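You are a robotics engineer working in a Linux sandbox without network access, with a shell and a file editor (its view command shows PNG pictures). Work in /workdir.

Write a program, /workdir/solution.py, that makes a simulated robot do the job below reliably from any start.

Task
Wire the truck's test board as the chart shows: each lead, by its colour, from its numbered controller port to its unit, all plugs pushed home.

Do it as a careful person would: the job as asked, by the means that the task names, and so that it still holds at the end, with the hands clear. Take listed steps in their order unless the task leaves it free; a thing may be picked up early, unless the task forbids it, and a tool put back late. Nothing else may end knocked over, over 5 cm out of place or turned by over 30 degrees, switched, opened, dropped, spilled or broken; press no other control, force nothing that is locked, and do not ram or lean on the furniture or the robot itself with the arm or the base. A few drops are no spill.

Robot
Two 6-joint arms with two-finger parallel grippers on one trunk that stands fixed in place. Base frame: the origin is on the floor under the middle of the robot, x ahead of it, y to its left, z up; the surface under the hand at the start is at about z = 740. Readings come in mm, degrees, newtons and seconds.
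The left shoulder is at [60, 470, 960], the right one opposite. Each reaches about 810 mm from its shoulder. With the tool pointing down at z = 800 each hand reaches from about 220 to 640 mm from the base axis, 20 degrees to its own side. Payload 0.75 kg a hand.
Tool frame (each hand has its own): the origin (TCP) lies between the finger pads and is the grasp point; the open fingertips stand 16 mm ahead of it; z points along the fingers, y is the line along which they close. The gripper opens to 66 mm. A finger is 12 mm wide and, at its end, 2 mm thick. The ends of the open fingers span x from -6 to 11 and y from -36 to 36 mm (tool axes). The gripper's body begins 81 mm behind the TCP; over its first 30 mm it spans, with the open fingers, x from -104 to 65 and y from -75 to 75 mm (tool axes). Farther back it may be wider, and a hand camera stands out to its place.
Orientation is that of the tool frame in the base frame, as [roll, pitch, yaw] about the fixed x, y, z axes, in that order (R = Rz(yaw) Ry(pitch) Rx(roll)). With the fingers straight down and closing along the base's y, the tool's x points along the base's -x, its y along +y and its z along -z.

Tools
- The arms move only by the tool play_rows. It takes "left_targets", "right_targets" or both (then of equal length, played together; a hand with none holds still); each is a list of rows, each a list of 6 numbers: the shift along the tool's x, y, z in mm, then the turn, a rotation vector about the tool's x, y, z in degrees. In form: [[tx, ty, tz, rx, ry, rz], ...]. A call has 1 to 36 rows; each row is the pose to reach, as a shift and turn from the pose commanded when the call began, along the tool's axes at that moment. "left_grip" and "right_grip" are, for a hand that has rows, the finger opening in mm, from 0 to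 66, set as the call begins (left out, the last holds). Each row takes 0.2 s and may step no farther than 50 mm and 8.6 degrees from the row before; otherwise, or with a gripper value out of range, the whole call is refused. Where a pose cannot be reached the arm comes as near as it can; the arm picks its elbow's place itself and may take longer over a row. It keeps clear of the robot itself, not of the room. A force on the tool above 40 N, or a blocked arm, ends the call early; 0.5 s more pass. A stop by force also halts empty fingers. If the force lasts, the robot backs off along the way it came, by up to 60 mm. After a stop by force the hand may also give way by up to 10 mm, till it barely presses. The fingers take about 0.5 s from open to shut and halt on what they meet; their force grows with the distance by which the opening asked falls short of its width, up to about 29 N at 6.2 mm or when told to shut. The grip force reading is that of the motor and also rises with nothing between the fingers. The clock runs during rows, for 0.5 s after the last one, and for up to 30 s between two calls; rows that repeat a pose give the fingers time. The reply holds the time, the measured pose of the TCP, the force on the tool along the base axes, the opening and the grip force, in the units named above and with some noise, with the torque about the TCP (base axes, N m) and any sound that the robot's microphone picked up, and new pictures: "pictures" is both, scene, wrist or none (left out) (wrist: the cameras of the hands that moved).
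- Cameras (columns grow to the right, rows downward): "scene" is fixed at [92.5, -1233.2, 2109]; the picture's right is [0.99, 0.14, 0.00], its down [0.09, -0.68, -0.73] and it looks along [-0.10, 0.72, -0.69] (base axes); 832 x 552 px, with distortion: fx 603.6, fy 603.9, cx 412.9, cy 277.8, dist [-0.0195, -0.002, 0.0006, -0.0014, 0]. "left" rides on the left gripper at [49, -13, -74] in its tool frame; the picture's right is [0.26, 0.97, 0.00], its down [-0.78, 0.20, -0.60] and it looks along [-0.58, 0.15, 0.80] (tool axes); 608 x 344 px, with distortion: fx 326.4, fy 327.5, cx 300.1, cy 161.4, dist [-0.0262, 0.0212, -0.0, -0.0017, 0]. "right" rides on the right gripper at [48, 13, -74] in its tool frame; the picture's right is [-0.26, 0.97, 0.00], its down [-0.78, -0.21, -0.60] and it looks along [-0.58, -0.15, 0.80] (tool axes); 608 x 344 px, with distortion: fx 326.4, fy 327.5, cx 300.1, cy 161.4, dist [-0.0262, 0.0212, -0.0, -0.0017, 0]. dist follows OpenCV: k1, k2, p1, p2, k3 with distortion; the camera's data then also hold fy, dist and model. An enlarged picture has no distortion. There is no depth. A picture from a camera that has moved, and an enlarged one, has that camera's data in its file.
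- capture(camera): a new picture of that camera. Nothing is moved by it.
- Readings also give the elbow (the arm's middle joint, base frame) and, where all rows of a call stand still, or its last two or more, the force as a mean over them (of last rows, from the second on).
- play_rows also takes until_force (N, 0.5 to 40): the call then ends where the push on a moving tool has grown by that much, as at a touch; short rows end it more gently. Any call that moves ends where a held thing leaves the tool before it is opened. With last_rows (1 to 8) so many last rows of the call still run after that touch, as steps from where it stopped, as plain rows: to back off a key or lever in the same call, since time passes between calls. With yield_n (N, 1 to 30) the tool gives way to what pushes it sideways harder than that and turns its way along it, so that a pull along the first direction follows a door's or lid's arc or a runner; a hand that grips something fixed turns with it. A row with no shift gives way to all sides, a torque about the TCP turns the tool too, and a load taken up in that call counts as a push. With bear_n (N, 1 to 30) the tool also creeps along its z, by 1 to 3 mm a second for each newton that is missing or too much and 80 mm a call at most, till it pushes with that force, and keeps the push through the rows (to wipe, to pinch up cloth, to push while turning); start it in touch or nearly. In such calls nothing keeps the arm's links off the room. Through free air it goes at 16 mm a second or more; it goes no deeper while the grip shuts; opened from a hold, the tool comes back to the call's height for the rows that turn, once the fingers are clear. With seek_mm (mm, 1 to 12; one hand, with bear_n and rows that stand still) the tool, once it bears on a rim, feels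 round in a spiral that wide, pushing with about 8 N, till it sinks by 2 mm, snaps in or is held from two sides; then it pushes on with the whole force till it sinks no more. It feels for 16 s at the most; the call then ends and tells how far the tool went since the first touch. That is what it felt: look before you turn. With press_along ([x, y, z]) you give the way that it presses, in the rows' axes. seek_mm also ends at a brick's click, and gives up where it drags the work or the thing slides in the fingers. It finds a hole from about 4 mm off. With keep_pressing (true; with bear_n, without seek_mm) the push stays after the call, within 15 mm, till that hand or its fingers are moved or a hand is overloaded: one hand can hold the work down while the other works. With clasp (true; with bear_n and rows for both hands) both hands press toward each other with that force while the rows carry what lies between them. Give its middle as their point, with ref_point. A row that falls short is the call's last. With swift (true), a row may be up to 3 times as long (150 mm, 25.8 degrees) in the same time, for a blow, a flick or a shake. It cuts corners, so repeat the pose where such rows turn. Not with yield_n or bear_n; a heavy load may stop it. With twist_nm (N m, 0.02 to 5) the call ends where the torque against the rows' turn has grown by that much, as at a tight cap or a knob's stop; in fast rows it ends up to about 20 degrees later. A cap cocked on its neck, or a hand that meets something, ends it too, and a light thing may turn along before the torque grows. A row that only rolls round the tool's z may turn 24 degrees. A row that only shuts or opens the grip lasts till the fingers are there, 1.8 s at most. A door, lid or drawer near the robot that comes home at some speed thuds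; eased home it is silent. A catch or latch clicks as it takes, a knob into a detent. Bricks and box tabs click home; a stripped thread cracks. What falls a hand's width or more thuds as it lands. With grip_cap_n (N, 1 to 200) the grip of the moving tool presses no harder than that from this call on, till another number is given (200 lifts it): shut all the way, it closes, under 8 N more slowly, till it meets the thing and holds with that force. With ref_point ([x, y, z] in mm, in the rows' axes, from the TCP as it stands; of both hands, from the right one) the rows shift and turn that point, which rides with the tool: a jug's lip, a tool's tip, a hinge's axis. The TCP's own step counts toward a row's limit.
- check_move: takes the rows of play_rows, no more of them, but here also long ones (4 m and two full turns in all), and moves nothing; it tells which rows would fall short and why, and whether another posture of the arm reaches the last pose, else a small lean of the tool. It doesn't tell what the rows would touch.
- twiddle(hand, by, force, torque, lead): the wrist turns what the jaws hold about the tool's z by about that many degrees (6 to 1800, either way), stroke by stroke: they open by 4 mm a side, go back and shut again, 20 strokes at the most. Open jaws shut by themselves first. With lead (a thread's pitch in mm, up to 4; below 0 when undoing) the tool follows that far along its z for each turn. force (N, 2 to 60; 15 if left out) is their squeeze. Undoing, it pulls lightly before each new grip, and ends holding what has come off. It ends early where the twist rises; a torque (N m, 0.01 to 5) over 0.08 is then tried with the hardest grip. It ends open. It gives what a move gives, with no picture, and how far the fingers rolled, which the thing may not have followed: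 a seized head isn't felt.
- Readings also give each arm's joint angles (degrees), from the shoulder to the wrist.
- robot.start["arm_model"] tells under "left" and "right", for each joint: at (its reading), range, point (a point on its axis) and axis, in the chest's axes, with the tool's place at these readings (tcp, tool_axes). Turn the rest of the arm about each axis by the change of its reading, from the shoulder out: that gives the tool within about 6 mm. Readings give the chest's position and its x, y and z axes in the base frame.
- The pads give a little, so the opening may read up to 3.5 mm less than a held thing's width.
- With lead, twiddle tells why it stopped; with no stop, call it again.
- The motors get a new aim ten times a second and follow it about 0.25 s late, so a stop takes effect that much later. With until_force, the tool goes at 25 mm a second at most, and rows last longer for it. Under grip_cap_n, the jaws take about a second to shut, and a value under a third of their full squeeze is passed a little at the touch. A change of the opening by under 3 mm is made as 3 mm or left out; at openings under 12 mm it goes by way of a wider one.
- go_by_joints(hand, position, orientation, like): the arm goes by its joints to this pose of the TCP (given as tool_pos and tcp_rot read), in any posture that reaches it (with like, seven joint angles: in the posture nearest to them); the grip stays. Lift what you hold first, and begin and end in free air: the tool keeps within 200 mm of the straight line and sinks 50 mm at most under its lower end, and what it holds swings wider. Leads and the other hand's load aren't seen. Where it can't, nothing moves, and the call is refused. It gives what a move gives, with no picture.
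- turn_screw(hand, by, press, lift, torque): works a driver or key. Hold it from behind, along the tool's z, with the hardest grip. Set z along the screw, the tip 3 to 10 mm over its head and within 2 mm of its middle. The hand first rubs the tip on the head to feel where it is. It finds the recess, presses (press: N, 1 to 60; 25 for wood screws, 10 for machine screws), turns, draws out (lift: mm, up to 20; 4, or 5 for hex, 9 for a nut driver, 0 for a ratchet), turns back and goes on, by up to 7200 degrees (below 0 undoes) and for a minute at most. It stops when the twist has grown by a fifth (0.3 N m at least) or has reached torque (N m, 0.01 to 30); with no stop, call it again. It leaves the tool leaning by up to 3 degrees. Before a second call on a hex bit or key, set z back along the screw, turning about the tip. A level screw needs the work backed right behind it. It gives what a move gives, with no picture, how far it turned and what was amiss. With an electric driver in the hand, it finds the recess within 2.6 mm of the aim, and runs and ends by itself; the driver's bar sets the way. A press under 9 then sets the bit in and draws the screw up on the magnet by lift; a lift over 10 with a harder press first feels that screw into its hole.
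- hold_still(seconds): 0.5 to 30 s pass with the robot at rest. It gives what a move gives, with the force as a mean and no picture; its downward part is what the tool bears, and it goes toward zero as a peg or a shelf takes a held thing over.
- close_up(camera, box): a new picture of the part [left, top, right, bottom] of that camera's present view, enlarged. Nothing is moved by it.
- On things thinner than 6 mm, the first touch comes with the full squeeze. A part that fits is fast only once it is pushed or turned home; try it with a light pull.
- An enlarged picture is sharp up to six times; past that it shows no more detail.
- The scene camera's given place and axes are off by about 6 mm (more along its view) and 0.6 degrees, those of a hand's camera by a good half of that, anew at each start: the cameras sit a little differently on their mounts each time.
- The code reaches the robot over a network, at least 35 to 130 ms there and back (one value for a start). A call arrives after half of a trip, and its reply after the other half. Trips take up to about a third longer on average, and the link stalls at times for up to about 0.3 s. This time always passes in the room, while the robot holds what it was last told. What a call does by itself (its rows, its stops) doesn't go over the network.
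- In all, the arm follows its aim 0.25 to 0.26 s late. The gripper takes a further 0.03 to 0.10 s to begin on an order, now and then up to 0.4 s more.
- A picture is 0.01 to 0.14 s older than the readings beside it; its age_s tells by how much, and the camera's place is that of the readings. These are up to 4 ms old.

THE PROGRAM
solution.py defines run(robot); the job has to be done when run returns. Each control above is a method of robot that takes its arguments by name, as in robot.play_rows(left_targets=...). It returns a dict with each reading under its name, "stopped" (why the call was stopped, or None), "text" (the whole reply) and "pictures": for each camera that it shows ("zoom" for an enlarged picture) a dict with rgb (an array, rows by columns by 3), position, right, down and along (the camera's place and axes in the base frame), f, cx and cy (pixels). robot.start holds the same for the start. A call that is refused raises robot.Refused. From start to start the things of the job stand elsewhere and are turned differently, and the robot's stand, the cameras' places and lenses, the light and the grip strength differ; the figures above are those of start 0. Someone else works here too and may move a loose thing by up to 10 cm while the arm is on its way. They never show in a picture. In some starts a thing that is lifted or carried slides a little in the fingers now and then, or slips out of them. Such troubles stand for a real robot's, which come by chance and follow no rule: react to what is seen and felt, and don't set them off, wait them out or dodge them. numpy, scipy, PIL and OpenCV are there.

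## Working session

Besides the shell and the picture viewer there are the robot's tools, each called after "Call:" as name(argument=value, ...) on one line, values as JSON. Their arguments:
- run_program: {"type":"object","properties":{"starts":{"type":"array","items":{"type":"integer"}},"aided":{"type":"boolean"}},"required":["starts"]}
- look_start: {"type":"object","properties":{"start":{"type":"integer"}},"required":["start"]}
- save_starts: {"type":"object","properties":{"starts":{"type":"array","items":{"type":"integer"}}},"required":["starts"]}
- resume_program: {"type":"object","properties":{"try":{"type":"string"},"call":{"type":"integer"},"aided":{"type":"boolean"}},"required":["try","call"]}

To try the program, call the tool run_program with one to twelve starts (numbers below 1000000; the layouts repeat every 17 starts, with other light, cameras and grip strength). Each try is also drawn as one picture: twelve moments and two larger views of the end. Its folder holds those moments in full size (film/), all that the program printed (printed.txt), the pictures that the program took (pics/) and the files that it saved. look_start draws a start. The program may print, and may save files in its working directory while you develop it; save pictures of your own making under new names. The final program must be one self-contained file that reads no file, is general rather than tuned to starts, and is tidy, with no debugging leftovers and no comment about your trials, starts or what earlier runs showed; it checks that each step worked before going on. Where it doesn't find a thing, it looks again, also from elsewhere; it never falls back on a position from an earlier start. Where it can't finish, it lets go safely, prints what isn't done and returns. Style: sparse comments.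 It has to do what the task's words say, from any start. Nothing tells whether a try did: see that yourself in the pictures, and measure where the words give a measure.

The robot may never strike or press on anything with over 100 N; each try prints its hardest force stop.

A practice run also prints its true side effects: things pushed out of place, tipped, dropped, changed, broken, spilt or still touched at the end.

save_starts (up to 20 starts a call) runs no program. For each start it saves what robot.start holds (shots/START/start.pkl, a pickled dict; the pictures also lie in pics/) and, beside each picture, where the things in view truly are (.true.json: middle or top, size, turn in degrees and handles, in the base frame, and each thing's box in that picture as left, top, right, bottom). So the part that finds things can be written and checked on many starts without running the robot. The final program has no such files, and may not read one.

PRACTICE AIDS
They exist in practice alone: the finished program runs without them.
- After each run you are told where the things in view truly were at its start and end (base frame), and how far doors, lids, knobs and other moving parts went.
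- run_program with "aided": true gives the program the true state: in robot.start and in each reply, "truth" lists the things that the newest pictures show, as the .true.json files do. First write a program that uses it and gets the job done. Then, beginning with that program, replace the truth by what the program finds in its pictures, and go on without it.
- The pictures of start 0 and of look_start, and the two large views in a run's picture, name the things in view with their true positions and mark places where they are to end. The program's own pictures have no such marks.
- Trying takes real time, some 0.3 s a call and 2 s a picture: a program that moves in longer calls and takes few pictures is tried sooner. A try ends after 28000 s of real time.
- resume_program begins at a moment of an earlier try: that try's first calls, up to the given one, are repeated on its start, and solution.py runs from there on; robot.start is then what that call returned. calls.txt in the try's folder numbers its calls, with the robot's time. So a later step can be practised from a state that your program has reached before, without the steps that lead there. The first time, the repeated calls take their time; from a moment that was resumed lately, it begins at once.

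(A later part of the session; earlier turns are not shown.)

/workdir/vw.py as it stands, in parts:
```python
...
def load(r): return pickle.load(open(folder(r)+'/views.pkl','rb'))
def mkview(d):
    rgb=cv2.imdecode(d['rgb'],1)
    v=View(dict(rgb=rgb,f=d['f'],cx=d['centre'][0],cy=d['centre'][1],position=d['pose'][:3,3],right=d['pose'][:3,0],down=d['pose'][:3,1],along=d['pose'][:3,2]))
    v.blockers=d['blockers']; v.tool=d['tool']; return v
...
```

```bash
cd /workdir; cat p5.py dev.py dev2.py mk.py vw.py
```

```text
# ---------------------------------------------------------------- the bench: what stands where

Sighting = namedtuple('Sighting', 'arm read camera whiten')


def whitening(covariance, floor):
    return np.linalg.cholesky(inv(covariance + np.diag(np.square(floor)))).T


def box_distance(points, boxes):
    """Distance of each point from the nearest of some boxes, given as pairs of corners."""
    low, high = np.transpose(boxes, (1, 0, 2))
    beyond = np.maximum(low - points[:, None], points[:, None] - high)
    return (norm(np.maximum(beyond, 0), axis=2) + np.minimum(beyond.max(2), 0)).min(1)


class Bench:
    """Keeps the places of the board and the plugs, and moves the hands about to look at them."""

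    def __init__(self, robot):
        self.link = Link(robot)
        self.arms = [Arm(self.link, 'left'), Arm(self.link, 'right')]
        self.board, self.level = None, 740.
        self.seated = {}  # socket: Plug, its pose in the board frame
        self.loose, self.cables = [], {}

    def other(self, arm):
        return self.arms[arm is self.arms[0]]

    def boxes(self):
        """What stands on and behind the board, in its frame."""
        shapes = [solid.points for solid in BOARD]
        shapes += [place(plug.pose, np.vstack([BODY, BOOT])) for plug in self.seated.values()]
        return [(points.min(0), points.max(0)) for points in shapes] + [PLATE, BACK_ROW, CHART_ROOM]

    def arm_room(self, arm, spheres):
        """Distance of an arm's spheres from the other arm and from the trunk."""
        other = self.other(arm)
        theirs = other.spheres(other.q, other.gap)
        apart = norm(spheres[:, None, :3] - theirs[:, :3], axis=2) - spheres[:, 3:] - theirs[:, 3]
        return min(apart.min(), (norm(spheres[:, :2], axis=1) - spheres[:, 3]).min() - 110)

    def board_room(self, spheres):
        local = place(inv(self.board), spheres[:, :3])
        return (box_distance(local, self.boxes()) - spheres[:, 3]).min()

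    def air_room(self, arm, q):
        """How far an arm keeps out of the space that the leads, the chart and the other arm need."""
        spheres = arm.spheres(q, arm.gap)
        room = min((spheres[:, 2] - spheres[:, 3]).min() - self.level - 130,
                   self.arm_room(arm, spheres) - 35)
        if self.board is not None:
            arches = ((-120, -260, 0), (60, 260, 170 if self.seated else 90))
            local = place(inv(self.board), spheres[:, :3])
            room = min(room, (box_distance(local, [arches, CHART_ROOM]) - spheres[:, 3]).min())
        return room

    def travel(self, arm, q, grip=None):
        """Takes an empty hand through free air. True if it arrived."""
        least = min(0, self.air_room(arm, arm.q), self.air_room(arm, q)) - 5
        for rise in (None, 0, 60, 120):
            path = np.linspace(arm.q, q, 17) if rise is None else arm.swing(arm.q, q, rise)
            if all(self.air_room(arm, step) > least and arm.strain(step) < np.inf for step in path[1:]):
                return arm.follow(path, grip, pace=28)
        return False

    def park(self, arm):
        q = arm.inverse(frame((320, 450 * arm.side, self.level + 290), pointing(0, 10)))
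        if np.abs(q - arm.q).max() > 5:
            if not self.travel(arm, q, 66):
                arm.move(shifted(arm.pose, (-30, 60 * arm.side, 40)))
                self.travel(arm, q, 66)
            arm.anchor()

    def face(self, arm, target, azimuth, tilt, distance, cost=lambda q: 0):
        """Turns the camera to a target, from as near the wished direction as the arm can."""
        options = []
        for a, t, d in itertools.product((0, -1, 1, -2, 2), (0, -1, 1, 2, 3), (0, -1, 1, 2, 3)):
            q = arm.aimed(target, azimuth + 15 * a, tilt + 10 * t, distance + 50 * d)
            if arm.strain(q) < np.inf:
                options.append(((abs(a) + abs(t) + abs(d)) / 2 + arm.strain(q) + cost(q), q))
        options.sort(key=lambda option: option[0])
        clear = (q for _, q in options if self.air_room(arm, q) > 0)
        return any(self.travel(arm, q, 66) for q in itertools.islice(clear, 8))

    def on_board(self, *point):
        return place(self.board, point)

    def free_sockets(self):
        return [socket for socket in SOCKETS if socket not in self.seated]

    def calibrate(self):
        """Finds the board, and from its pictures the joints' offsets and the cameras' mounts."""
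        self.board, sightings, fingers = None, [], {}

        def sight(arm):
            view = arm.view()
            fit = fit_fingers(view, arm)
            if fit.count > (fingers[arm].count if arm in fingers else 50):
                fingers[arm] = fit
            known = any(sighting.arm is arm for sighting in sightings)
            fit = find_board(view, self.level, self.board if known else None, self.free_sockets())
            if fit:
                sightings.append(Sighting(arm, arm.q - arm.offsets, inv(fit.pose) @ view.pose,
                                          whitening(4 * fit.covariance, [.6] * 3 + [.12] * 3)))
                self.adjust(sightings, fingers)
            return fit

        for arm in self.arms:
            self.park(self.other(arm))
            s = arm.side
            for x, y in ((520, 0), (520, 200 * s), (380, 0), (520, -200 * s), (640, 100 * s)):
                if self.face(arm, (x, y, self.level), -60 * s, 10, 470) and sight(arm):
                    break
            if self.board is None:
                continue
            for y, azimuth, tilt, distance in ((40, -70, 10, 330), (110, -90, -25, 330), (60, -10, 30, 280),
                                               (150, 0, 0, 280), (110, 90, -25, 330)):
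                if self.face(arm, self.on_board(-30, y * s, 30), azimuth * s, tilt, distance):
                    sight(arm)
        if any(sum(sighting.arm is arm for sighting in sightings) < 3 for arm in self.arms):
            return False
        return len(fingers) == 2 and self.adjust(sightings, fingers) < 3

    def adjust(self, sightings, fingers):
        """Fits both arms and the board to all sightings. Gives the worst sighting's misfit."""
        first = sightings[0]
        seen = first.arm.forward(first.read) @ first.arm.given_mount @ inv(first.camera)
        rough = flat(seen[0, 3], seen[1, 3], 740, heading(seen[:, 0]))

        def residuals(x):
            board, own = rough @ flat(*x[24:]), dict(zip(self.arms, x[:24].reshape(2, 12)))
            misses = [whiten @ difference(board @ camera, arm.forward(read + own[arm][:6])
                                          @ arm.given_mount @ nudge(own[arm][6:]))
                      for arm, read, camera, whiten in sightings]
            return np.concatenate(misses + [whitening(4 * fit.covariance, [.1] * 3 + [.02] * 3)
                                            @ (own[arm][6:] - fit.x) for arm, fit in fingers.items()])

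        sigma = [1.5, 1.5, 1.5, 3, 3, 4, 3, 3, 6, .4, .4, .4] * 2 + [100, 100, 2, 20]
        x, _ = estimate(residuals, sigma, rounds=3, outlier=1e4)
        x, _ = estimate(residuals, sigma, x, rounds=3, outlier=3)
        for arm, own in zip(self.arms, x[:24].reshape(2, 12)):
            arm.offsets, arm.mount = own[:6], arm.given_mount @ nudge(own[6:])
        self.board = rough @ flat(*x[24:])
        self.level = self.board[2, 3]
        return np.sqrt(np.mean(residuals(x).reshape(-1, 6) ** 2, axis=1)).max()

    def read_chart(self):
        """The wiring on which two pictures of the chart agree."""
        readings = []
        for y, distance in ((0, 480), (-90, 420), (90, 420), (0, 560), (-180, 480), (180, 480)):
            for arm in reversed(self.arms):
                self.park(self.other(arm))
                if self.face(arm, self.on_board(230, y, 150), -15 * arm.side, 35, distance):
                    wiring = read_chart(arm.view(), self.board)
                    if wiring and wiring in readings:
                        return wiring
                    readings.append(wiring)
        return None

    def track_board(self, view):
        """Finds the board in a picture and takes over its place if it has moved."""
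        fit = find_board(view, self.level, self.board, self.free_sockets())
        if fit and fit.count > 90:
            near = place(inv(self.board), view.on_level(view.centre, self.level + 30))
            near = np.clip(near, (-50, -220, 30), (0, 220, 30))
            if norm((place(fit.pose, near) - place(self.board, near))[:2]) > 6:
                self.board = flat(fit.pose[0, 3], fit.pose[1, 3], self.level, heading(fit.pose[:, 0]))
        return fit

    def hidden(self):
        return [place(self.board, block(*box)) for box in self.boxes()]

    def survey(self, wanted):
        """Looks for loose plugs until the wanted number of each colour is found."""
        found = []
        self.cables = {colour: np.zeros((0, 3)) for colour in LEAD_COLOURS}
        middle = (self.board[0, 3] + 180) / 2
        looks = [(middle, 230, 90, -25, 400), (middle, 40, -90, -15, 380),
                 (middle + 130, 280, 90, -25, 380), (middle - 60, 140, -90, -25, 300),
                 (middle + 60, 120, 0, -10, 300), (middle, 450, 90, -20, 380)]
        for pair in (looks[:2], looks[2:4], looks[4:]):
            for arm in self.arms:
                self.park(self.other(arm))
                for x, y, azimuth, tilt, distance in pair:
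                    if not self.face(arm, (x, y * arm.side, self.level), azimuth * arm.side, tilt, distance):
                        continue
                    view = arm.view()
                    self.track_board(view)
                    found += find_plugs(view, self.level, self.hidden(), [c for c in wanted if wanted[c]])
                    for colour, points in self.cables.items():
                        self.cables[colour] = np.vstack(
                            [points, cable_points(view, colour, self.level, self.hidden())])
            self.loose = []
            for plug in sorted(found, key=lambda plug: -plug.score):
                same = [other for other in self.loose if other.colour == plug.colour]
                if len(same) < wanted[plug.colour] and all(
                        norm(other.pose[:3, 3] - plug.pose[:3, 3]) > 20 for other in same):
                    self.loose.append(plug)
            if len(self.loose) == sum(wanted.values()):
                break


import pickle, time, traceback, os
np.set_printoptions(precision=2, suppress=True, linewidth=170)
LOG = open('log.txt', 'w')
VIEWS = []
def log(*a):
    print(*a, file=LOG, flush=True)
_view = Arm.view
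def view_(self, *a, **k):
    v = _view(self, *a, **k)
    v.n = len(VIEWS)
    VIEWS.append(dict(arm=self.name, rgb=v.rgb, f=v.f, centre=v.centre, pose=v.pose, tool=v.tool, blockers=v.blockers, q=self.q, offsets=self.offsets, mount=self.mount, gap=self.gap, truth=self.link.truth, call=self.link.n, board=BENCH[0].board, seated={k:tuple(p) for k,p in BENCH[0].seated.items()}))
    return v
Arm.view = view_
BENCH = [None]
_fit = View.fit
def fit_(self, solids, where, sigma, step, *a, **k):
    f = _fit(self, solids, where, sigma, step, *a, **k)
    if solids[0].colour != 'dark' or len(solids) > 2: VIEWS[self.n].setdefault('draw', []).append(([tuple(s) for s in solids], VIEWS[self.n]['pose'] @ inv(self.pose) @ f.pose, step, f.support, f.count, f.x))
    return f
View.fit = fit_
_call = Link.call
Link.n = 0; Link.truth = None
def call_(self, tool, **k):
    self.n += 1
    try: r = _call(self, tool, **k)
    except self.robot.Refused as e:
        log('REFUSED', self.n, tool, e); raise
    if r.get('truth'): self.truth = r['truth']
    if r.get('stopped'): log('STOPPED', self.n, r['stopped'])
    for l in r.get('text', '').split('\n'):
        if 'heard' in l: log('  call', self.n, l)
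    return r
Link.call = call_
def spy(owner, name, show):
    f = owner[name] if isinstance(owner, dict) else getattr(owner, name)
    def g(*a, **k):
        r = f(*a, **k)
        s = show(r, *a, **k)
        if s is not None: log(f'[{BENCH[0].link.n} v{len(VIEWS)-1}]', name, *s)
        return r
    if isinstance(owner, dict): owner[name] = g
    else: setattr(owner, name, g)
def fs(f): return ('none',) if f is None else (f.x, round(f.support, 2), f.count)
def ps(p): return f'{p.colour}({p.pose[0,3]:.0f},{p.pose[1,3]:.0f},{p.pose[2,3]:.0f} {heading(p.pose[:,0]):.0f} s{p.score:.2f})'
G = globals()
spy(G, 'fit_fingers', lambda r, *a: fs(r))
spy(G, 'find_board', lambda r, *a, **k: fs(r))
spy(G, 'find_plugs', lambda r, *a, **k: [ps(p) for p in r])
spy(G, 'read_chart', lambda r, *a, **k: [r])
spy(Bench, 'adjust', lambda r, s, *a: [round(r, 2), s.board[:3, 3], round(heading(s.board[:, 0]), 1)])
spy(Bench, 'calibrate', lambda r, s: [r] + [x for a in s.arms for x in (a.offsets, difference(a.given_mount, a.mount))])
spy(Bench, 'face', lambda r, s, arm, *a, **k: None if r else ['FAILED', arm.name, *a])
spy(Bench, 'survey', lambda r, s, w: [ps(p) for p in s.loose])
_init = Bench.__init__
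def init_(self, robot):
    BENCH[0] = self; _init(self, robot)
Bench.__init__ = init_
def dump():
    for v in VIEWS: v['rgb'] = cv2.imencode('.png', v['rgb'], [cv2.IMWRITE_PNG_COMPRESSION, 1])[1]
    pickle.dump(VIEWS, open('views.pkl', 'wb'))
_adjust = Bench.adjust
def adjust_(self, sightings, fingers):
    pickle.dump(([(s.arm.name, s.read, s.camera, s.whiten) for s in sightings], {a.name: (f.x, f.covariance) for a, f in fingers.items()}), open('sight.pkl', 'wb'))
    return _adjust(self, sightings, fingers)
Bench.adjust = adjust_
def gs(g): return ['none'] if g is None else [g[:3, 3], 'slant', round(heading(g[::2, 0]), 1)]
def true_plug(s, colour, near):
    T = [t for t in (s.link.truth or []) if t['name'] == colour + ' plug']
    if not T: return ''
    t = min(T, key=lambda t: norm(np.array(t['centre']) - near)); return f"true {t['centre']} tilt {t['tilt']}"
def true_board(s):
    T = [t for t in (s.link.truth or []) if t['name'] == 'test board']
    if T: s.tb = flat(*T[0]['centre'][:2], 740, T[0]['yaw'] + 90)
    return getattr(s, 'tb', None)
def last(s):
    d = VIEWS[-1].get('draw', [])
    return ' '.join(f'{x[3]:.2f}/{x[4]}' for x in d[-4:])
spy(Job, 'plan', lambda r, s: [f'{m.cost:.1f} {m.arm.name[0]} {ps(m.plug)} {m.slant} ->{m.socket} az{m.azimuth};' for m in r[:2]] + [len(r)])
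spy(Job, 'close_look', lambda r, s, a, p: [r and ps(r), last(s), true_plug(s, p.colour, p.pose[:3, 3])])
spy(Job, 'in_hand', lambda r, s, a, c, e: gs(r) + ['gap', a.gap, last(s)])
spy(Job, 'take', lambda r, s, a, p, h: [r is not None])
spy(Job, 'carry', lambda r, s, a, p: [r, a.q.round()])
spy(Job, 'watch', lambda r, s, a, *k: [r, s.other(a).q.round()])
spy(Job, 'sight_plug', lambda r, s, a, c, g, k, *h, **kw: ['none', last(s)] if r is None else ['d', (a.pose @ r - a.pose @ g)[:3, 3], difference(g, r)[3:], 'tip', place(inv(s.board) @ a.pose @ r, (20, 0, 0)) - SOCKETS[k], last(s), true_plug(s, c, a.pose[:3, 3])])
spy(Job, 'seat_gap', lambda r, s, a, p, k: [r and round(r, 1), last(s), true_plug(s, p.colour, place(s.board, SOCKETS[k]))])
spy(Job, 'enter', lambda r, s, a, c, g, k, az: ['none'] if r is None else ['tip', place(inv(s.board) @ a.pose @ r, (20, 0, 0)) - SOCKETS[k]])
spy(Job, 'push', lambda r, *a: [r])
spy(Arm, 'press', lambda r, a, p, f: [f, 'err', (a.pose - p)[:3, 3], 'F', r.get(a.name + '_mean force'), a.gap])
spy(Arm, 'move', lambda r, a, p, *k, **kw: [r, a.name[0], p[:3, 3].round(), 'err', (a.pose - p)[:3, 3].round(1)])
spy(Arm, 'grip', lambda r, a, g: [g, a.gap, a.reading('grasp_force')])
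_run = run
def run(robot):
    try:
        _run(robot)
    except Exception:
        traceback.print_exc(file=LOG); print('crash')
    finally:
        dump(); LOG.flush()
        print(len(BENCH[0].seated), 'seated')
import sys
parts=[open(f'/workdir/p{i}.py').read() for i in range(1,7) if __import__('os').path.exists(f'/workdir/p{i}.py')]
src=''.join(parts).rstrip()+'\n'
open('/workdir/sol.py','w').write(src)
if len(sys.argv)>1:
    extra=''.join('\n\n'+open('/workdir/'+f).read() for f in sys.argv[1:] if f!='final')
    open('/workdir/solution.py','w').write(src+extra)
from sol import *
import pickle, sys, glob
np.set_printoptions(precision=2, suppress=True, linewidth=170)
def folder(r):
    return r if '/' in r else sorted(glob.glob(f'/workdir/runs/{r}*'))[0]
def load(r): return pickle.load(open(folder(r)+'/views.pkl','rb'))
def mkview(d):
    rgb=cv2.imdecode(d['rgb'],1)
    v=View(dict(rgb=rgb,f=d['f'],cx=d['centre'][0],cy=d['centre'][1],position=d['pose'][:3,3],right=d['pose'][:3,0],down=d['pose'][:3,1],along=d['pose'][:3,2]))
    v.blockers=d['blockers']; v.tool=d['tool']; return v
def draw(v,im,solids,pose,step,col=(0,255,255)):
    P,N,C=v.outline(solids,pose,step)
    for u in v.pixel(place(pose,P)): cv2.circle(im,(int(u[0]*4),int(u[1]*4)),4,col,-1,cv2.LINE_AA,2)
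def sheet(ims,cols,w,out='v/a.png'):
    ims=[cv2.resize(im,(w,int(w*344/608)),interpolation=cv2.INTER_AREA) for im in ims]
    while len(ims)%cols: ims.append(ims[0]*0)
    cv2.imwrite('/workdir/'+out,np.vstack([np.hstack(ims[i:i+cols]) for i in range(0,len(ims),cols)]))
def label(im,t):
    im=np.ascontiguousarray(im[::-1,::-1]); cv2.putText(im,t,(4,24),0,.8,(0,255,255),2); return im
if __name__=='__main__':
    V=load(sys.argv[1]); cols,w=int(sys.argv[2]),int(sys.argv[3]); ks=[]
    for a in sys.argv[4:]:
        ks+=list(range(int(a.split('-')[0]),int(a.split('-')[-1])+1))
    ims=[]
    for k in ks:
        if k>=len(V): break
        d=V[k]; v=mkview(d); im=np.ascontiguousarray(v.rgb[...,::-1])
        D=d.get('draw',[]); B=[x for x in D if len(x[0])>3]; P=[x for x in D if len(x[0])<=3]
        if d['f']>400 and P: P=[P[-1]] if len(P)!=3 else [max(P,key=lambda x:x[4])]
        for solids,pose,step,*_ in sorted(B,key=lambda x:-x[4])[:1]+P: draw(v,im,[Solid(*s) for s in solids],pose,step,(0,255,255) if len(solids)>3 else (0,255,0))
        ims.append(label(im,f"{k} {d['arm'][0]}"))
    sheet(ims,cols,w)
```

```bash
cd /workdir; cat p6.py
```

```text
# ---------------------------------------------------------------- the job

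Move = namedtuple('Move', 'cost arm plug slant socket azimuth')
SLANTS = {28: 0, 22: .6, 34: .6}  # slant of the fingers to the plug: its cost
OPEN = 26
SLACK_REACH = 255  # how far from its socket the free plug of a lead comes to lie


class Job(Bench):

    def __init__(self, robot):
        super().__init__(robot)
        self.wiring = {}

    def open_sockets(self, colour):
        return [socket for socket in self.wiring[colour] if socket not in self.seated]

    # ---- choosing the next move

    def cables_near(self, plug, reach):
        """Whether another lead lies where the fingers would close on a plug."""
        points = np.vstack([p for colour, p in self.cables.items() if colour != plug.colour])
        local = np.abs(place(inv(plug.pose), points))
        return np.sum((local[:, 0] < 12) & (local[:, 1] < reach)) > 1

    def grasp_cost(self, arm, plug, hold):
        tool = plug.pose @ inv(hold)
        q = arm.inverse(tool)
        cost = arm.strain(q) + arm.strain(arm.inverse(shifted(tool, 100 * UP)))
        if cost == np.inf:
            return cost
        spheres = arm.spheres(q, OPEN)
        room = self.board_room(spheres)
        for other in self.loose:
            if other is not plug and norm(other.pose[:3, 3] - plug.pose[:3, 3]) > 5:
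                local = place(inv(other.pose), spheres[:, :3])
                apart = box_distance(local, [((-18, -6, -6), (20, 6, 6))]) - spheres[:, 3]
                cost += 6 * (apart.min() < 2)
        if room < 2:
            return np.inf
        return cost + 2 * max(0, 1 - room / 20) + 1.5 * self.cables_near(plug, OPEN / 2 + 3)

    def insertion(self, arm, socket, hold):
        """The cost and azimuth of the best way for an arm to push a plug into a socket."""
        options = [(np.inf, 0)]
        for azimuth in range(-48, 49, 12):
            home = self.board @ upright(socket, azimuth)
            q = arm.inverse(home @ inv(hold))
            cost = arm.strain(q) + arm.strain(arm.inverse(self.lead_in(home) @ inv(hold)))
            if cost < np.inf:
                spheres = arm.spheres(q, 20)
                room = self.board_room(spheres[spheres[:, 2] > home[2, 3] - 2])
                if room > 3 and self.board_room(spheres) > 0:
                    options.append((cost + abs(azimuth + 10 * arm.side) / 40, azimuth))
        return min(options)

    @staticmethod
    def lead_in(home):
        return home @ frame((-38, 0, 65))

    def trailing(self, plug, socket):
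        """Where a lead's free plug will lie once its other plug is in a socket."""
        anchor = place(self.board, SOCKETS[socket])
        away = (plug.pose[:3, 3] - anchor)[:2]
        if norm(away) < SLACK_REACH:
            return plug
        spot = anchor[:2] + away * SLACK_REACH / norm(away)
        return plug._replace(pose=flat(*spot, self.level + 6, heading(away)))

    def moves(self, plug, sockets, insertions):
        for arm, (slant, cost), socket in itertools.product(self.arms, SLANTS.items(), sockets):
            if (arm, slant, socket) not in insertions:
                insertions[arm, slant, socket] = self.insertion(arm, socket, held(slant))
            pushing, azimuth = insertions[arm, slant, socket]
            if pushing < np.inf:
                cost += pushing + self.grasp_cost(arm, plug, held(slant))
                if cost < np.inf:
                    yield Move(cost, arm, plug, slant, socket, azimuth)

    def plan(self):
        """The possible moves, best first."""
        insertions, options = {}, []
        for plug in self.loose:
            sockets = self.open_sockets(plug.colour)
            mates = [other for other in self.loose if other.colour == plug.colour and other is not plug]
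            for move in self.moves(plug, sockets, insertions):
                if len(sockets) == 1:
                    options.append(move._replace(cost=move.cost - 20))
                    continue
                later = 15
                for mate in mates:
                    mate = self.trailing(mate, move.socket)
                    rest = [socket for socket in sockets if socket != move.socket]
                    later = min([12] + [m.cost for m in self.moves(mate, rest, insertions)])
                    x, y, _ = place(inv(self.board), mate.pose[:3, 3])
                    later += 4 * np.clip((x + 125) / 35, 0, 2)
                    later -= place(inv(self.board), plug.pose[:3, 3] / 2 + mates[0].pose[:3, 3] / 2)[0] / 30
                options.append(move._replace(cost=move.cost + later))
        return sorted(options, key=lambda move: move.cost)

    # ---- taking a plug

    def close_look(self, arm, plug):
        """The plug's pose from the hand's camera above it, or None if it isn't there."""
        view = arm.view(plug.pose[:3, 3], 1.6)
        found = find_plugs(view, self.level, self.hidden(), [plug.colour])
        found = [other for other in found if norm(other.pose[:3, 3] - plug.pose[:3, 3]) < 30]
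        if not found:
            return None
        rough = max(found, key=lambda other: other.score).pose
        fit = view.fit(plug_shape(plug.colour), lambda x: rough @ nudge(x), (3, 3, 2, 1, 3, 5), 1, (6, 4, 3))
        return plug._replace(pose=flat(*fit.pose[:3, 3], heading(fit.pose[:, 0])))

    def in_hand(self, arm, colour, expected):
        """The pose of the held plug in the tool frame, or None if the fingers are empty."""
        if arm.gap < 7:
            return None
        view = arm.view(place(arm.pose, expected[:3, 3]), 1.8)
        view.blockers = [place(view.tool, finger(-arm.side, arm.gap))]
        fits = [view.fit(plug_shape(colour), lambda x: view.tool @ expected @ frame((along, 0, 0)) @ nudge(x),
                         (4, .7, 3, 1, 6, 1), 1, (12, 7, 4, 3), search=24) for along in (0, -7, 7)]
        best = max(fits, key=lambda fit: fit.count)
        return inv(view.tool) @ best.pose if best.support > .4 else None

    def rise(self, arm, grip=None):
        """Lifts the hand into free air."""
        pose = arm.pose
        for inward in (0, .1, .25):
            shift = (arm.shoulder - pose[:3, 3]) * inward
            shift[2] = max(0, self.level + 190 - pose[2, 3])
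            if arm.move(shifted(pose, shift), grip):
                return

    def take(self, arm, plug, hold):
        """Picks a plug up. Gives its pose in the tool frame, or None with the hand in free air."""
        self.park(self.other(arm))
        tool = plug.pose @ inv(hold)
        if not any(self.travel(arm, q, 66) for q in (arm.inverse(shifted(tool, UP * h)) for h in (170, 135, 100))
                   if arm.strain(q) < np.inf):
            return None
        for height, gap in ((60, 44), (28, OPEN + 6)):
            if plug and arm.move(shifted(plug.pose @ inv(hold), height * UP), gap):
                plug = self.close_look(arm, plug)
        grip = None
        if plug and self.grasp_cost(arm, plug, hold) < np.inf:
            tool = shifted(plug.pose @ inv(hold), 3 * UP * self.cables_near(plug, OPEN / 2 + 3))
            arm.move(shifted(tool, 12 * UP), OPEN, pace=8)
            arm.move(tool, pace=5)
            arm.grip(0)
            if 8.5 < arm.gap < 13.5:
                arm.move(shifted(arm.pose, 12 * UP), pace=8)
                grip = self.in_hand(arm, plug.colour, hold)
            if grip is not None and self.well_held(grip):
                return grip
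            arm.move(tool, pace=8)
            arm.grip(OPEN)
        self.rise(arm)
        return None

    @staticmethod
    def well_held(grip):
        x, _, z = grip[:3, 3]
        return 2 < x < 11 and 7 < z < 19 and 16 < heading(grip[::2, 0]) < 45

    # ---- plugging in

    def carry(self, arm, pose):
        """Lifts a held plug and swings it to a tool pose."""
        arm.move(shifted(arm.pose, UP * max(5, self.level + 95 - arm.pose[2, 3])))
        for rise in (15, 45, 80):
            path = arm.swing(arm.q, arm.inverse(pose), rise)
            if all(self.board_room(spheres) > 12 and (spheres[:, 2] - spheres[:, 3]).min() > self.level + 20
                   for spheres in (arm.spheres(q, 12) for q in path[1:])):
                return arm.follow(path, pace=18)
        return False

    def watch(self, holder, socket, azimuth):
        """Brings the other hand's camera to a clear side view of a socket."""
        arm, target = self.other(holder), place(self.board, SOCKETS[socket] + 10 * UP)
        spheres = holder.spheres(holder.q, 12)
        spheres = spheres[norm(spheres[:, :3] - target, axis=1) > 45]

        def blocked(q):
            ray = np.linspace(target, (arm.forward(q) @ arm.mount)[:3, 3], 30)[2:]
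            past = (norm(ray[:, None] - spheres[:, :3], axis=2) - spheres[:, 3]).min()
            past = min(past, self.board_room(np.c_[ray, np.zeros(len(ray))]))
            return max(0, 16 - past) / 2

        return self.face(arm, target, heading(self.board[:, 0]) + azimuth - 75 * arm.side, 10, 340, blocked)

    def side_view(self, arm, socket, blockers=()):
        """An enlarged picture of a socket, its camera's pose set by the board that it shows."""
        target = place(self.board, SOCKETS[socket] + 12 * UP)
        view = arm.view(target, min(5, norm(target - (arm.pose @ arm.mount)[:3, 3]) / 115))
        own, view.blockers = view.blockers, view.blockers + list(blockers)
        fit = fit_board(view, self.board, .6, self.free_sockets(), search=36)
        if fit.support < .4:
            return None
        view.blockers = own
        view.displace(self.board @ inv(fit.pose))
        return view

    def sight_plug(self, holder, colour, grip, socket, height_known=False):
        """Corrects the held plug's pose in the tool frame by the other hand's picture, or gives None."""
        tool = holder.pose
        fingers = [place(tool, finger(side, holder.gap)) for side in (1, -1)]
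        view = self.side_view(self.other(holder), socket, fingers + [place(tool @ grip, BODY)])
        if view is None:
            return None
        view.blockers.append(min(fingers, key=lambda points: norm(points.mean(0) - view.eye)))
        fit = view.fit(plug_shape(colour), lambda x: frame(x[:3]) @ tool @ grip @ frame(rotation=turn(x[3:])),
                       (2.5, 2.5, .3 if height_known else 1.5, 1.5, 4, 1.5), 1, (7, 5, 3, 3), search=30)
        return inv(tool) @ fit.pose if fit.support > .45 else None

    def seat_gap(self, arm, plug, socket):
        """How far a plug stands above home, from an arm's camera; None if it isn't seen there."""
        home = self.board @ plug.pose
        view = self.side_view(arm, socket, [place(home, BODY)])
        if view is None:
            return None
        fits = [view.fit(plug_shape(plug.colour)[:2], lambda x: shifted(home, gap * UP) @ nudge(x),
                         (3, .4, .4, 15, 2, 2), 1, (8, 5, 3, 3)) for gap in (0, 3, 6)]
        best = max(fits, key=lambda fit: fit.count)
        return best.pose[2, 3] - home[2, 3] if best.support > .45 else None

    def enter(self, arm, colour, grip, socket, azimuth):
        """Lowers the pin into the socket. Gives the plug's pose in the tool frame, or None."""
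        home = self.board @ upright(socket, azimuth)

        def tool(height):
            return shifted(home, height * UP) @ inv(grip)

        def height():
            return (arm.pose @ grip)[2, 3] - home[2, 3]

        on_rim = False
        for attempt in range(8):
            seen = self.sight_plug(arm, colour, grip, socket, on_rim)
            before, grip = grip, grip if seen is None else seen
            probe = np.zeros(3)
            if attempt > 1 and norm(difference(before, grip)[:3]) < 1.5:
                probe = turn((0, 0, 120 * attempt + 60 * (attempt > 4))) @ (3, 0, 0)
            if on_rim:
                arm.move(shifted(arm.pose, 11 * UP), pace=6)
            arm.move(shifted(tool(17), probe), pace=4)
            arm.move(shifted(tool(12), probe), pace=3)
            arm.press(shifted(tool(3), probe), 3)
            if arm.gap < 7:
                return None
            if height() < 6.8:
                return grip
            grip = inv(arm.pose) @ shifted(arm.pose @ grip, (10 - height()) * UP)
            on_rim = True
        return None

    def push(self, arm, home, grip):
        """Pushes ever harder until the plug snaps in or the fingers have gone too far."""
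        start = arm.pose @ grip
        goal = frame((*start[:2, 3], min(home[2, 3], start[2, 3] - 2)), home[:3, :3]) @ inv(grip)
        snapped = False
        for force in range(6, 31, 3):
            reply = arm.press(goal, force)
            snapped = any(sound in reply['text'] for sound in ('snap', 'click'))
            if snapped or reply['stopped'] or arm.pose[2, 3] < goal[2, 3] - 3.5:
                break
        arm.relax()
        return snapped

    def let_go(self, arm, home):
        """Opens the fingers and draws them back from a standing plug."""
        arm.grip(22)
        arm.move(shifted(arm.pose, home[:3, 2] * 12 + 4 * UP), pace=6)
        arm.move(shifted(arm.pose, home[:3, 2] * 48 + 22 * UP), pace=14)

    def wire(self, move):
        """Takes one plug to its socket and pushes it home."""
        arm, colour, socket = move.arm, move.plug.colour, move.socket
        grip = self.take(arm, move.plug, held(move.slant))
        if grip is None:
            return False
        cost, azimuth = self.insertion(arm, socket, grip)
        home = self.board @ upright(socket, azimuth)
        if cost < np.inf and self.carry(arm, self.lead_in(home) @ inv(grip)):
            arm.move(shifted(home, 24 * UP) @ inv(grip), pace=12)
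            self.watch(arm, socket, azimuth)
            grip = self.enter(arm, colour, grip, socket, azimuth)
            if grip is not None:
                self.push(arm, home, grip)
                self.let_go(arm, home)
                plug = Plug(colour, upright(socket, azimuth), 1)
                self.seated[socket] = plug
                self.seat_gap(self.other(arm), plug, socket)
                self.park(self.other(arm))
                self.rise(arm)
                return True
        raise RuntimeError('stuck')

    def work(self):
        if not any(self.calibrate() for _ in range(2)):
            return
        self.wiring = self.read_chart() or {}
        for _ in range(12):
            wanted = {colour: len(self.open_sockets(colour)) for colour in self.wiring}
            if not any(wanted.values()):
                break
            self.survey(wanted)
            moves = self.plan()
            if not moves:
                break
            self.wire(moves[0])
        for arm in self.arms:
            self.park(arm)


def run(robot):
    Job(robot).work()
```

```bash
cd /workdir; head -58 runs/014_start0/log.txt | cut -c1-260; ls runs/014_start0; python vw.py 014 3 600 18-28
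```

```text
[4 v0] fit_fingers [ 1.14 -1.14  1.97  0.18  0.05 -0.27] 0.66 123
[4 v0] find_board [-13.03  -1.17   2.41  -0.78   1.41   2.05] 0.9 489
[4 v0] adjust 0.07 [586.56  20.96 739.88] 0.4
[6 v1] fit_fingers [ 1.11 -1.12  1.97  0.2   0.07 -0.26] 0.67 124
[6 v1] find_board [-7.62 11.05 10.12  0.29  0.1  -0.01] 0.9 485
[6 v1] adjust 0.29 [563.94 -10.4  739.66] -6.1
[8 v2] fit_fingers [ 1.21 -1.06  1.86  0.21  0.02 -0.24] 0.65 120
[8 v2] find_board [-0.12 -3.31  2.98 -0.56  0.15  0.1 ] 0.88 465
[8 v2] adjust 0.76 [562.31  -9.85 739.63] -6.3
[10 v3] fit_fingers [ 1.25 -1.02  1.91  0.25  0.02 -0.24] 0.66 122
[10 v3] find_board [-3.13  4.01  1.82  0.46  0.65  0.1 ] 0.91 238
[10 v3] adjust 0.9 [565.24  -9.88 739.05] -6.0
[12 v4] fit_fingers [ 1.27 -1.08  1.76  0.16  0.01 -0.26] 0.56 105
[12 v4] find_board [ 0.91 -3.63 -1.08 -0.61 -0.23 -0.09] 0.85 199
[12 v4] adjust 0.98 [564.68 -10.15 738.88] -6.1
[14 v5] fit_fingers [ 1.26 -0.97  1.73  0.2   0.03 -0.25] 0.63 117
[14 v5] find_board [ 2.54 -0.55  0.15 -0.2  -0.34 -0.03] 0.91 380
[14 v5] adjust 1.0 [564.54 -10.56 738.78] -6.1
[18 v6] fit_fingers [-0.47  1.28  5.9  -0.05  0.2   0.12] 0.68 123
[18 v6] find_board [ 7.82 -8.95 -7.5  -1.28 -1.06 -1.74] 0.87 446
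[18 v6] adjust 0.98 [565.56  -9.26 738.78] -6.0
[20 v7] fit_fingers [-0.47  1.1   5.93 -0.19  0.18  0.12] 0.66 122
[20 v7] find_board [-0.76  2.95 -0.36 -0.02  0.02  0.03] 0.88 466
[20 v7] adjust 0.97 [567.4   -7.13 738.77] -5.8
[22 v8] fit_fingers [-0.47  1.29  5.8  -0.09  0.16  0.09] 0.68 123
[22 v8] find_board [-2.35  1.31 -1.59 -0.07  0.45  0.21] 0.9 475
[22 v8] adjust 0.96 [568.16  -6.14 738.66] -5.7
[24 v9] fit_fingers [-0.59  1.15  5.89 -0.15  0.23  0.12] 0.66 120
[24 v9] find_board [ 0.27 -3.35  0.88 -0.46  0.01 -0.21] 0.94 266
[24 v9] adjust 0.96 [567.93  -6.46 738.68] -5.8
[26 v10] fit_fingers [-0.51  1.21  5.9  -0.12  0.18  0.1 ] 0.63 115
[26 v10] find_board [-0.17 -1.39 -0.92 -0.22  0.3  -0.01] 0.89 257
[26 v10] adjust 0.96 [567.78  -6.66 738.51] -5.8
[28 v11] fit_fingers [-0.64  1.38  5.82 -0.04  0.23  0.11] 0.59 108
[28 v11] find_board [-0.44 -5.94 -1.57 -0.63  0.05 -0.05] 0.92 403
[28 v11] adjust 1.07 [568.45  -5.74 738.74] -5.7
[28 v11] adjust 1.07 [568.45  -5.74 738.74] -5.7
[28 v11] calibrate True [-0.69  0.36 -0.41  3.16  1.12 -6.1 ] [ 1.35 -1.15  1.92  0.14 -0.07 -0.27] [-0.84  0.15  0.1   0.85  2.25 -2.1 ] [-0.75  1.29  5.85 -0.11  0.37  0.16]
[30 v12] read_chart {'yellow': (1, 'green'), 'blue': (2, 'purple'), 'orange': (3, 'blue'), 'red': (4, 'red')}
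[34 v13] read_chart {'yellow': (1, 'green'), 'blue': (2, 'purple'), 'orange': (3, 'blue'), 'red': (4, 'red')}
[36 v14] find_board none
[36 v14] find_plugs yellow(267,179,745 90 s0.85) blue(402,99,745 75 s0.87) orange(371,191,745 86 s0.59) red(439,220,745 84 s0.85)
[39 v15] find_board [-0.64 -1.07  0.63 -0.11  0.19 -0.06] 0.96 261
[39 v15] find_plugs yellow(273,-167,745 -90 s0.83) blue(402,99,745 74 s0.89) orange(372,190,745 86 s0.73) red(439,219,745 83 s0.81) red(405,-124,744 -95 s0.72)
[43 v16] find_board [-0.86 -1.02 -0.95  0.08  0.13  0.1 ] 0.95 97
[43 v16] find_plugs yellow(273,-165,745 -89 s0.86) blue(331,-236,745 -113 s0.87) orange(345,-152,745 -89 s0.53) red(405,-122,745 -95 s0.80)
[46 v17] find_board [ 1.41  2.77  1.15  0.27 -0.21 -0.05] 0.98 324
[46 v17] find_plugs yellow(273,-165,745 -89 s0.91) yellow(267,180,745 91 s0.85) blue(402,100,745 74 s0.84) orange(345,-152,745 -90 s0.66) red(405,-122,745 -94 s0.79)
[46 v17] survey yellow(273,-165,745 -89 s0.91) blue(402,99,745 74 s0.89) blue(331,-236,745 -113 s0.87) red(439,220,745 84 s0.85) yellow(267,180,745 91 s0.85) red(405,-122,745 -95 s0.80) orange(372,190,745 86 s0.73) orange(345,-152,745 -90 s0.66)
[46 v17] plan 7.3 l red(439,220,745 84 s0.85) 28 ->4 az-24; 7.7 l red(439,220,745 84 s0.85) 22 ->4 az-24; 48
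[50 v17] move True l [438. 209. 814.] err [ 0.7  0.5 -0.8]
[51 v18] find_plugs red(440,218,744 85 s0.89)
[51 v18] close_look red(440,219,742 84 s0.85) 0.78/68 0.69/77 true [444.0, 224.0, 746.0] tilt 90
[52 v18] move True l [439. 208. 779.] err [ 0.2  3.4 -2.5]
[53 v19] find_plugs red(440,218,743 85 s0.89)
[53 v19] close_look red(440,218,742 84 s0.85) 0.78/69 0.75/94 true [444.0, 224.0, 746.0] tilt 90
[54 v19] move True l [439. 208. 764.] err [ 0.5 -1.4 -0.3]
[55 v19] move True l [439. 208. 752.] err [-0.2 -0.4  2.8]
calls.txt
film
film.png
log.txt
pics
printed.txt
sight.pkl
solution.py
views.pkl
```

View /workdir/v/a.png

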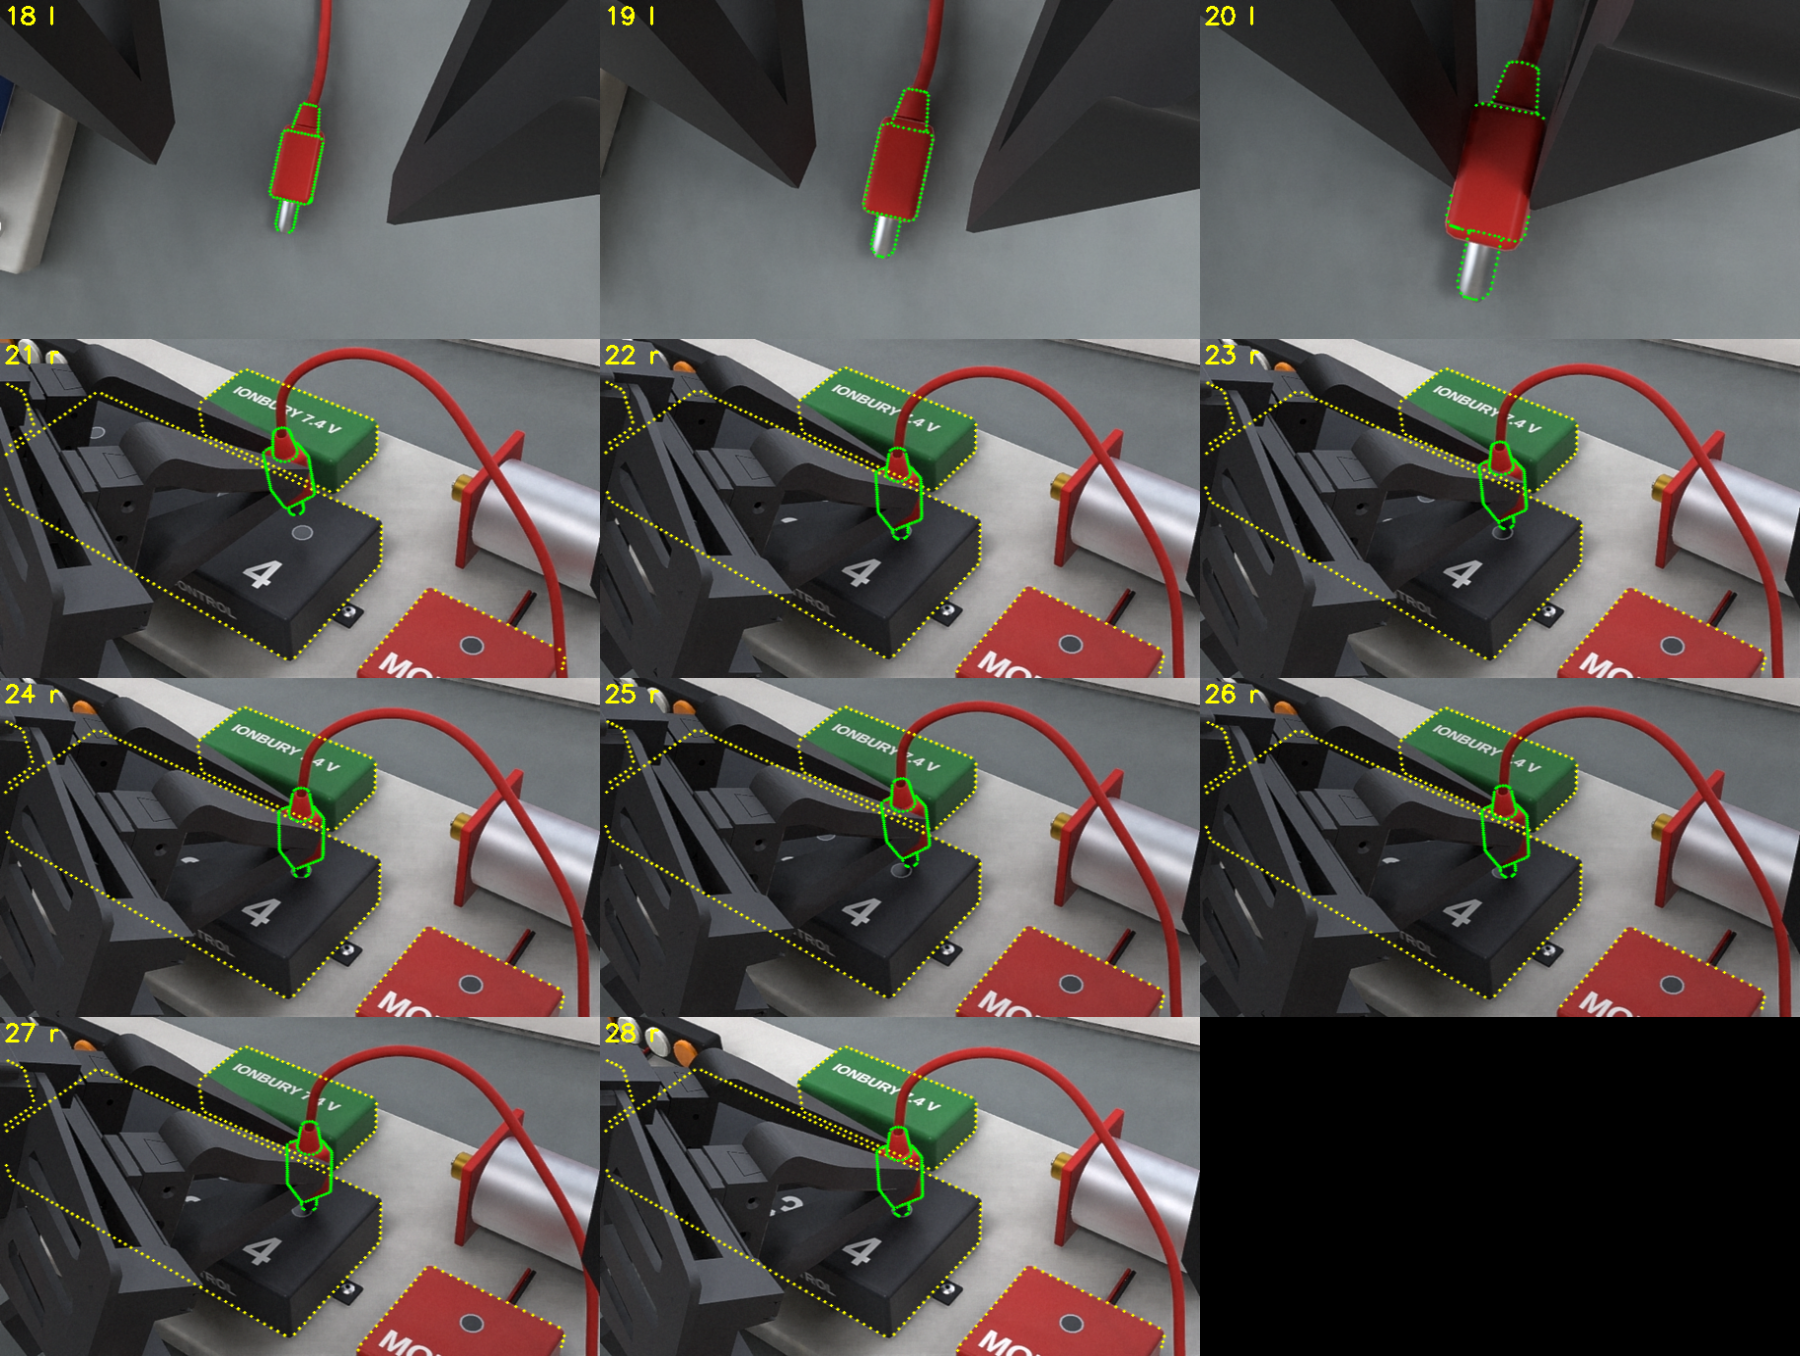

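```bash
cd /workdir; python - <<'E'
from vw import *
V=load('014')
print([t for t in V[20]['truth'] if 'red' in t['name']])
ims=[]
for k,(cx,cy,r) in {19:(305,170,110),20:(305,165,150),22:(305,170,80),23:(305,170,80)}.items():
    v=mkview(V[k]); im=v.rgb[...,::-1]
    print(k,v.f,v.centre, v.eye)
    c=im[max(0,cy-r):cy+r,cx-r:cx+r]
    c=(255*(c/255.)**.7).astype(np.uint8)
    ims.append(cv2.resize(c[::-1,::-1],(700,700),interpolation=cv2.INTER_CUBIC))
cv2.imwrite('v/a.png',np.vstack([np.hstack(ims[:2]),np.hstack(ims[2:])]))
E
```

```text
[{'name': 'red lead', 'centre': [427.0, 53.0, 743.0], 'corners': [[413.0, -102.0, 746.0], [413.0, -102.0, 746.0], [438.0, 208.0, 748.0], [438.0, 208.0, 748.0]], 'top_z': 748.0}, {'name': 'red plug', 'centre': [440.0, 225.0, 748.0], 'size': [12.0, 12.0, 40.0], 'yaw': 133.0, 'tilt': 91, 'foot_top_z': [742.0, 754.0]}, {'name': 'red plug', 'centre': [411.0, -120.0, 746.0], 'size': [12.0, 12.0, 40.0], 'yaw': 78.0, 'tilt': 90, 'foot_top_z': [740.0, 752.0]}]
19 518.2 [316.7 232.7] [428.93 221.51 861.32]
20 583.0 [301.7 255.2] [425.35 218.15 841.21]
22 954.6 [310.5 167.2] [ 337.64 -191.67 1017.85]
23 954.6 [311.4 167. ] [ 337.74 -191.17 1017.74]
```

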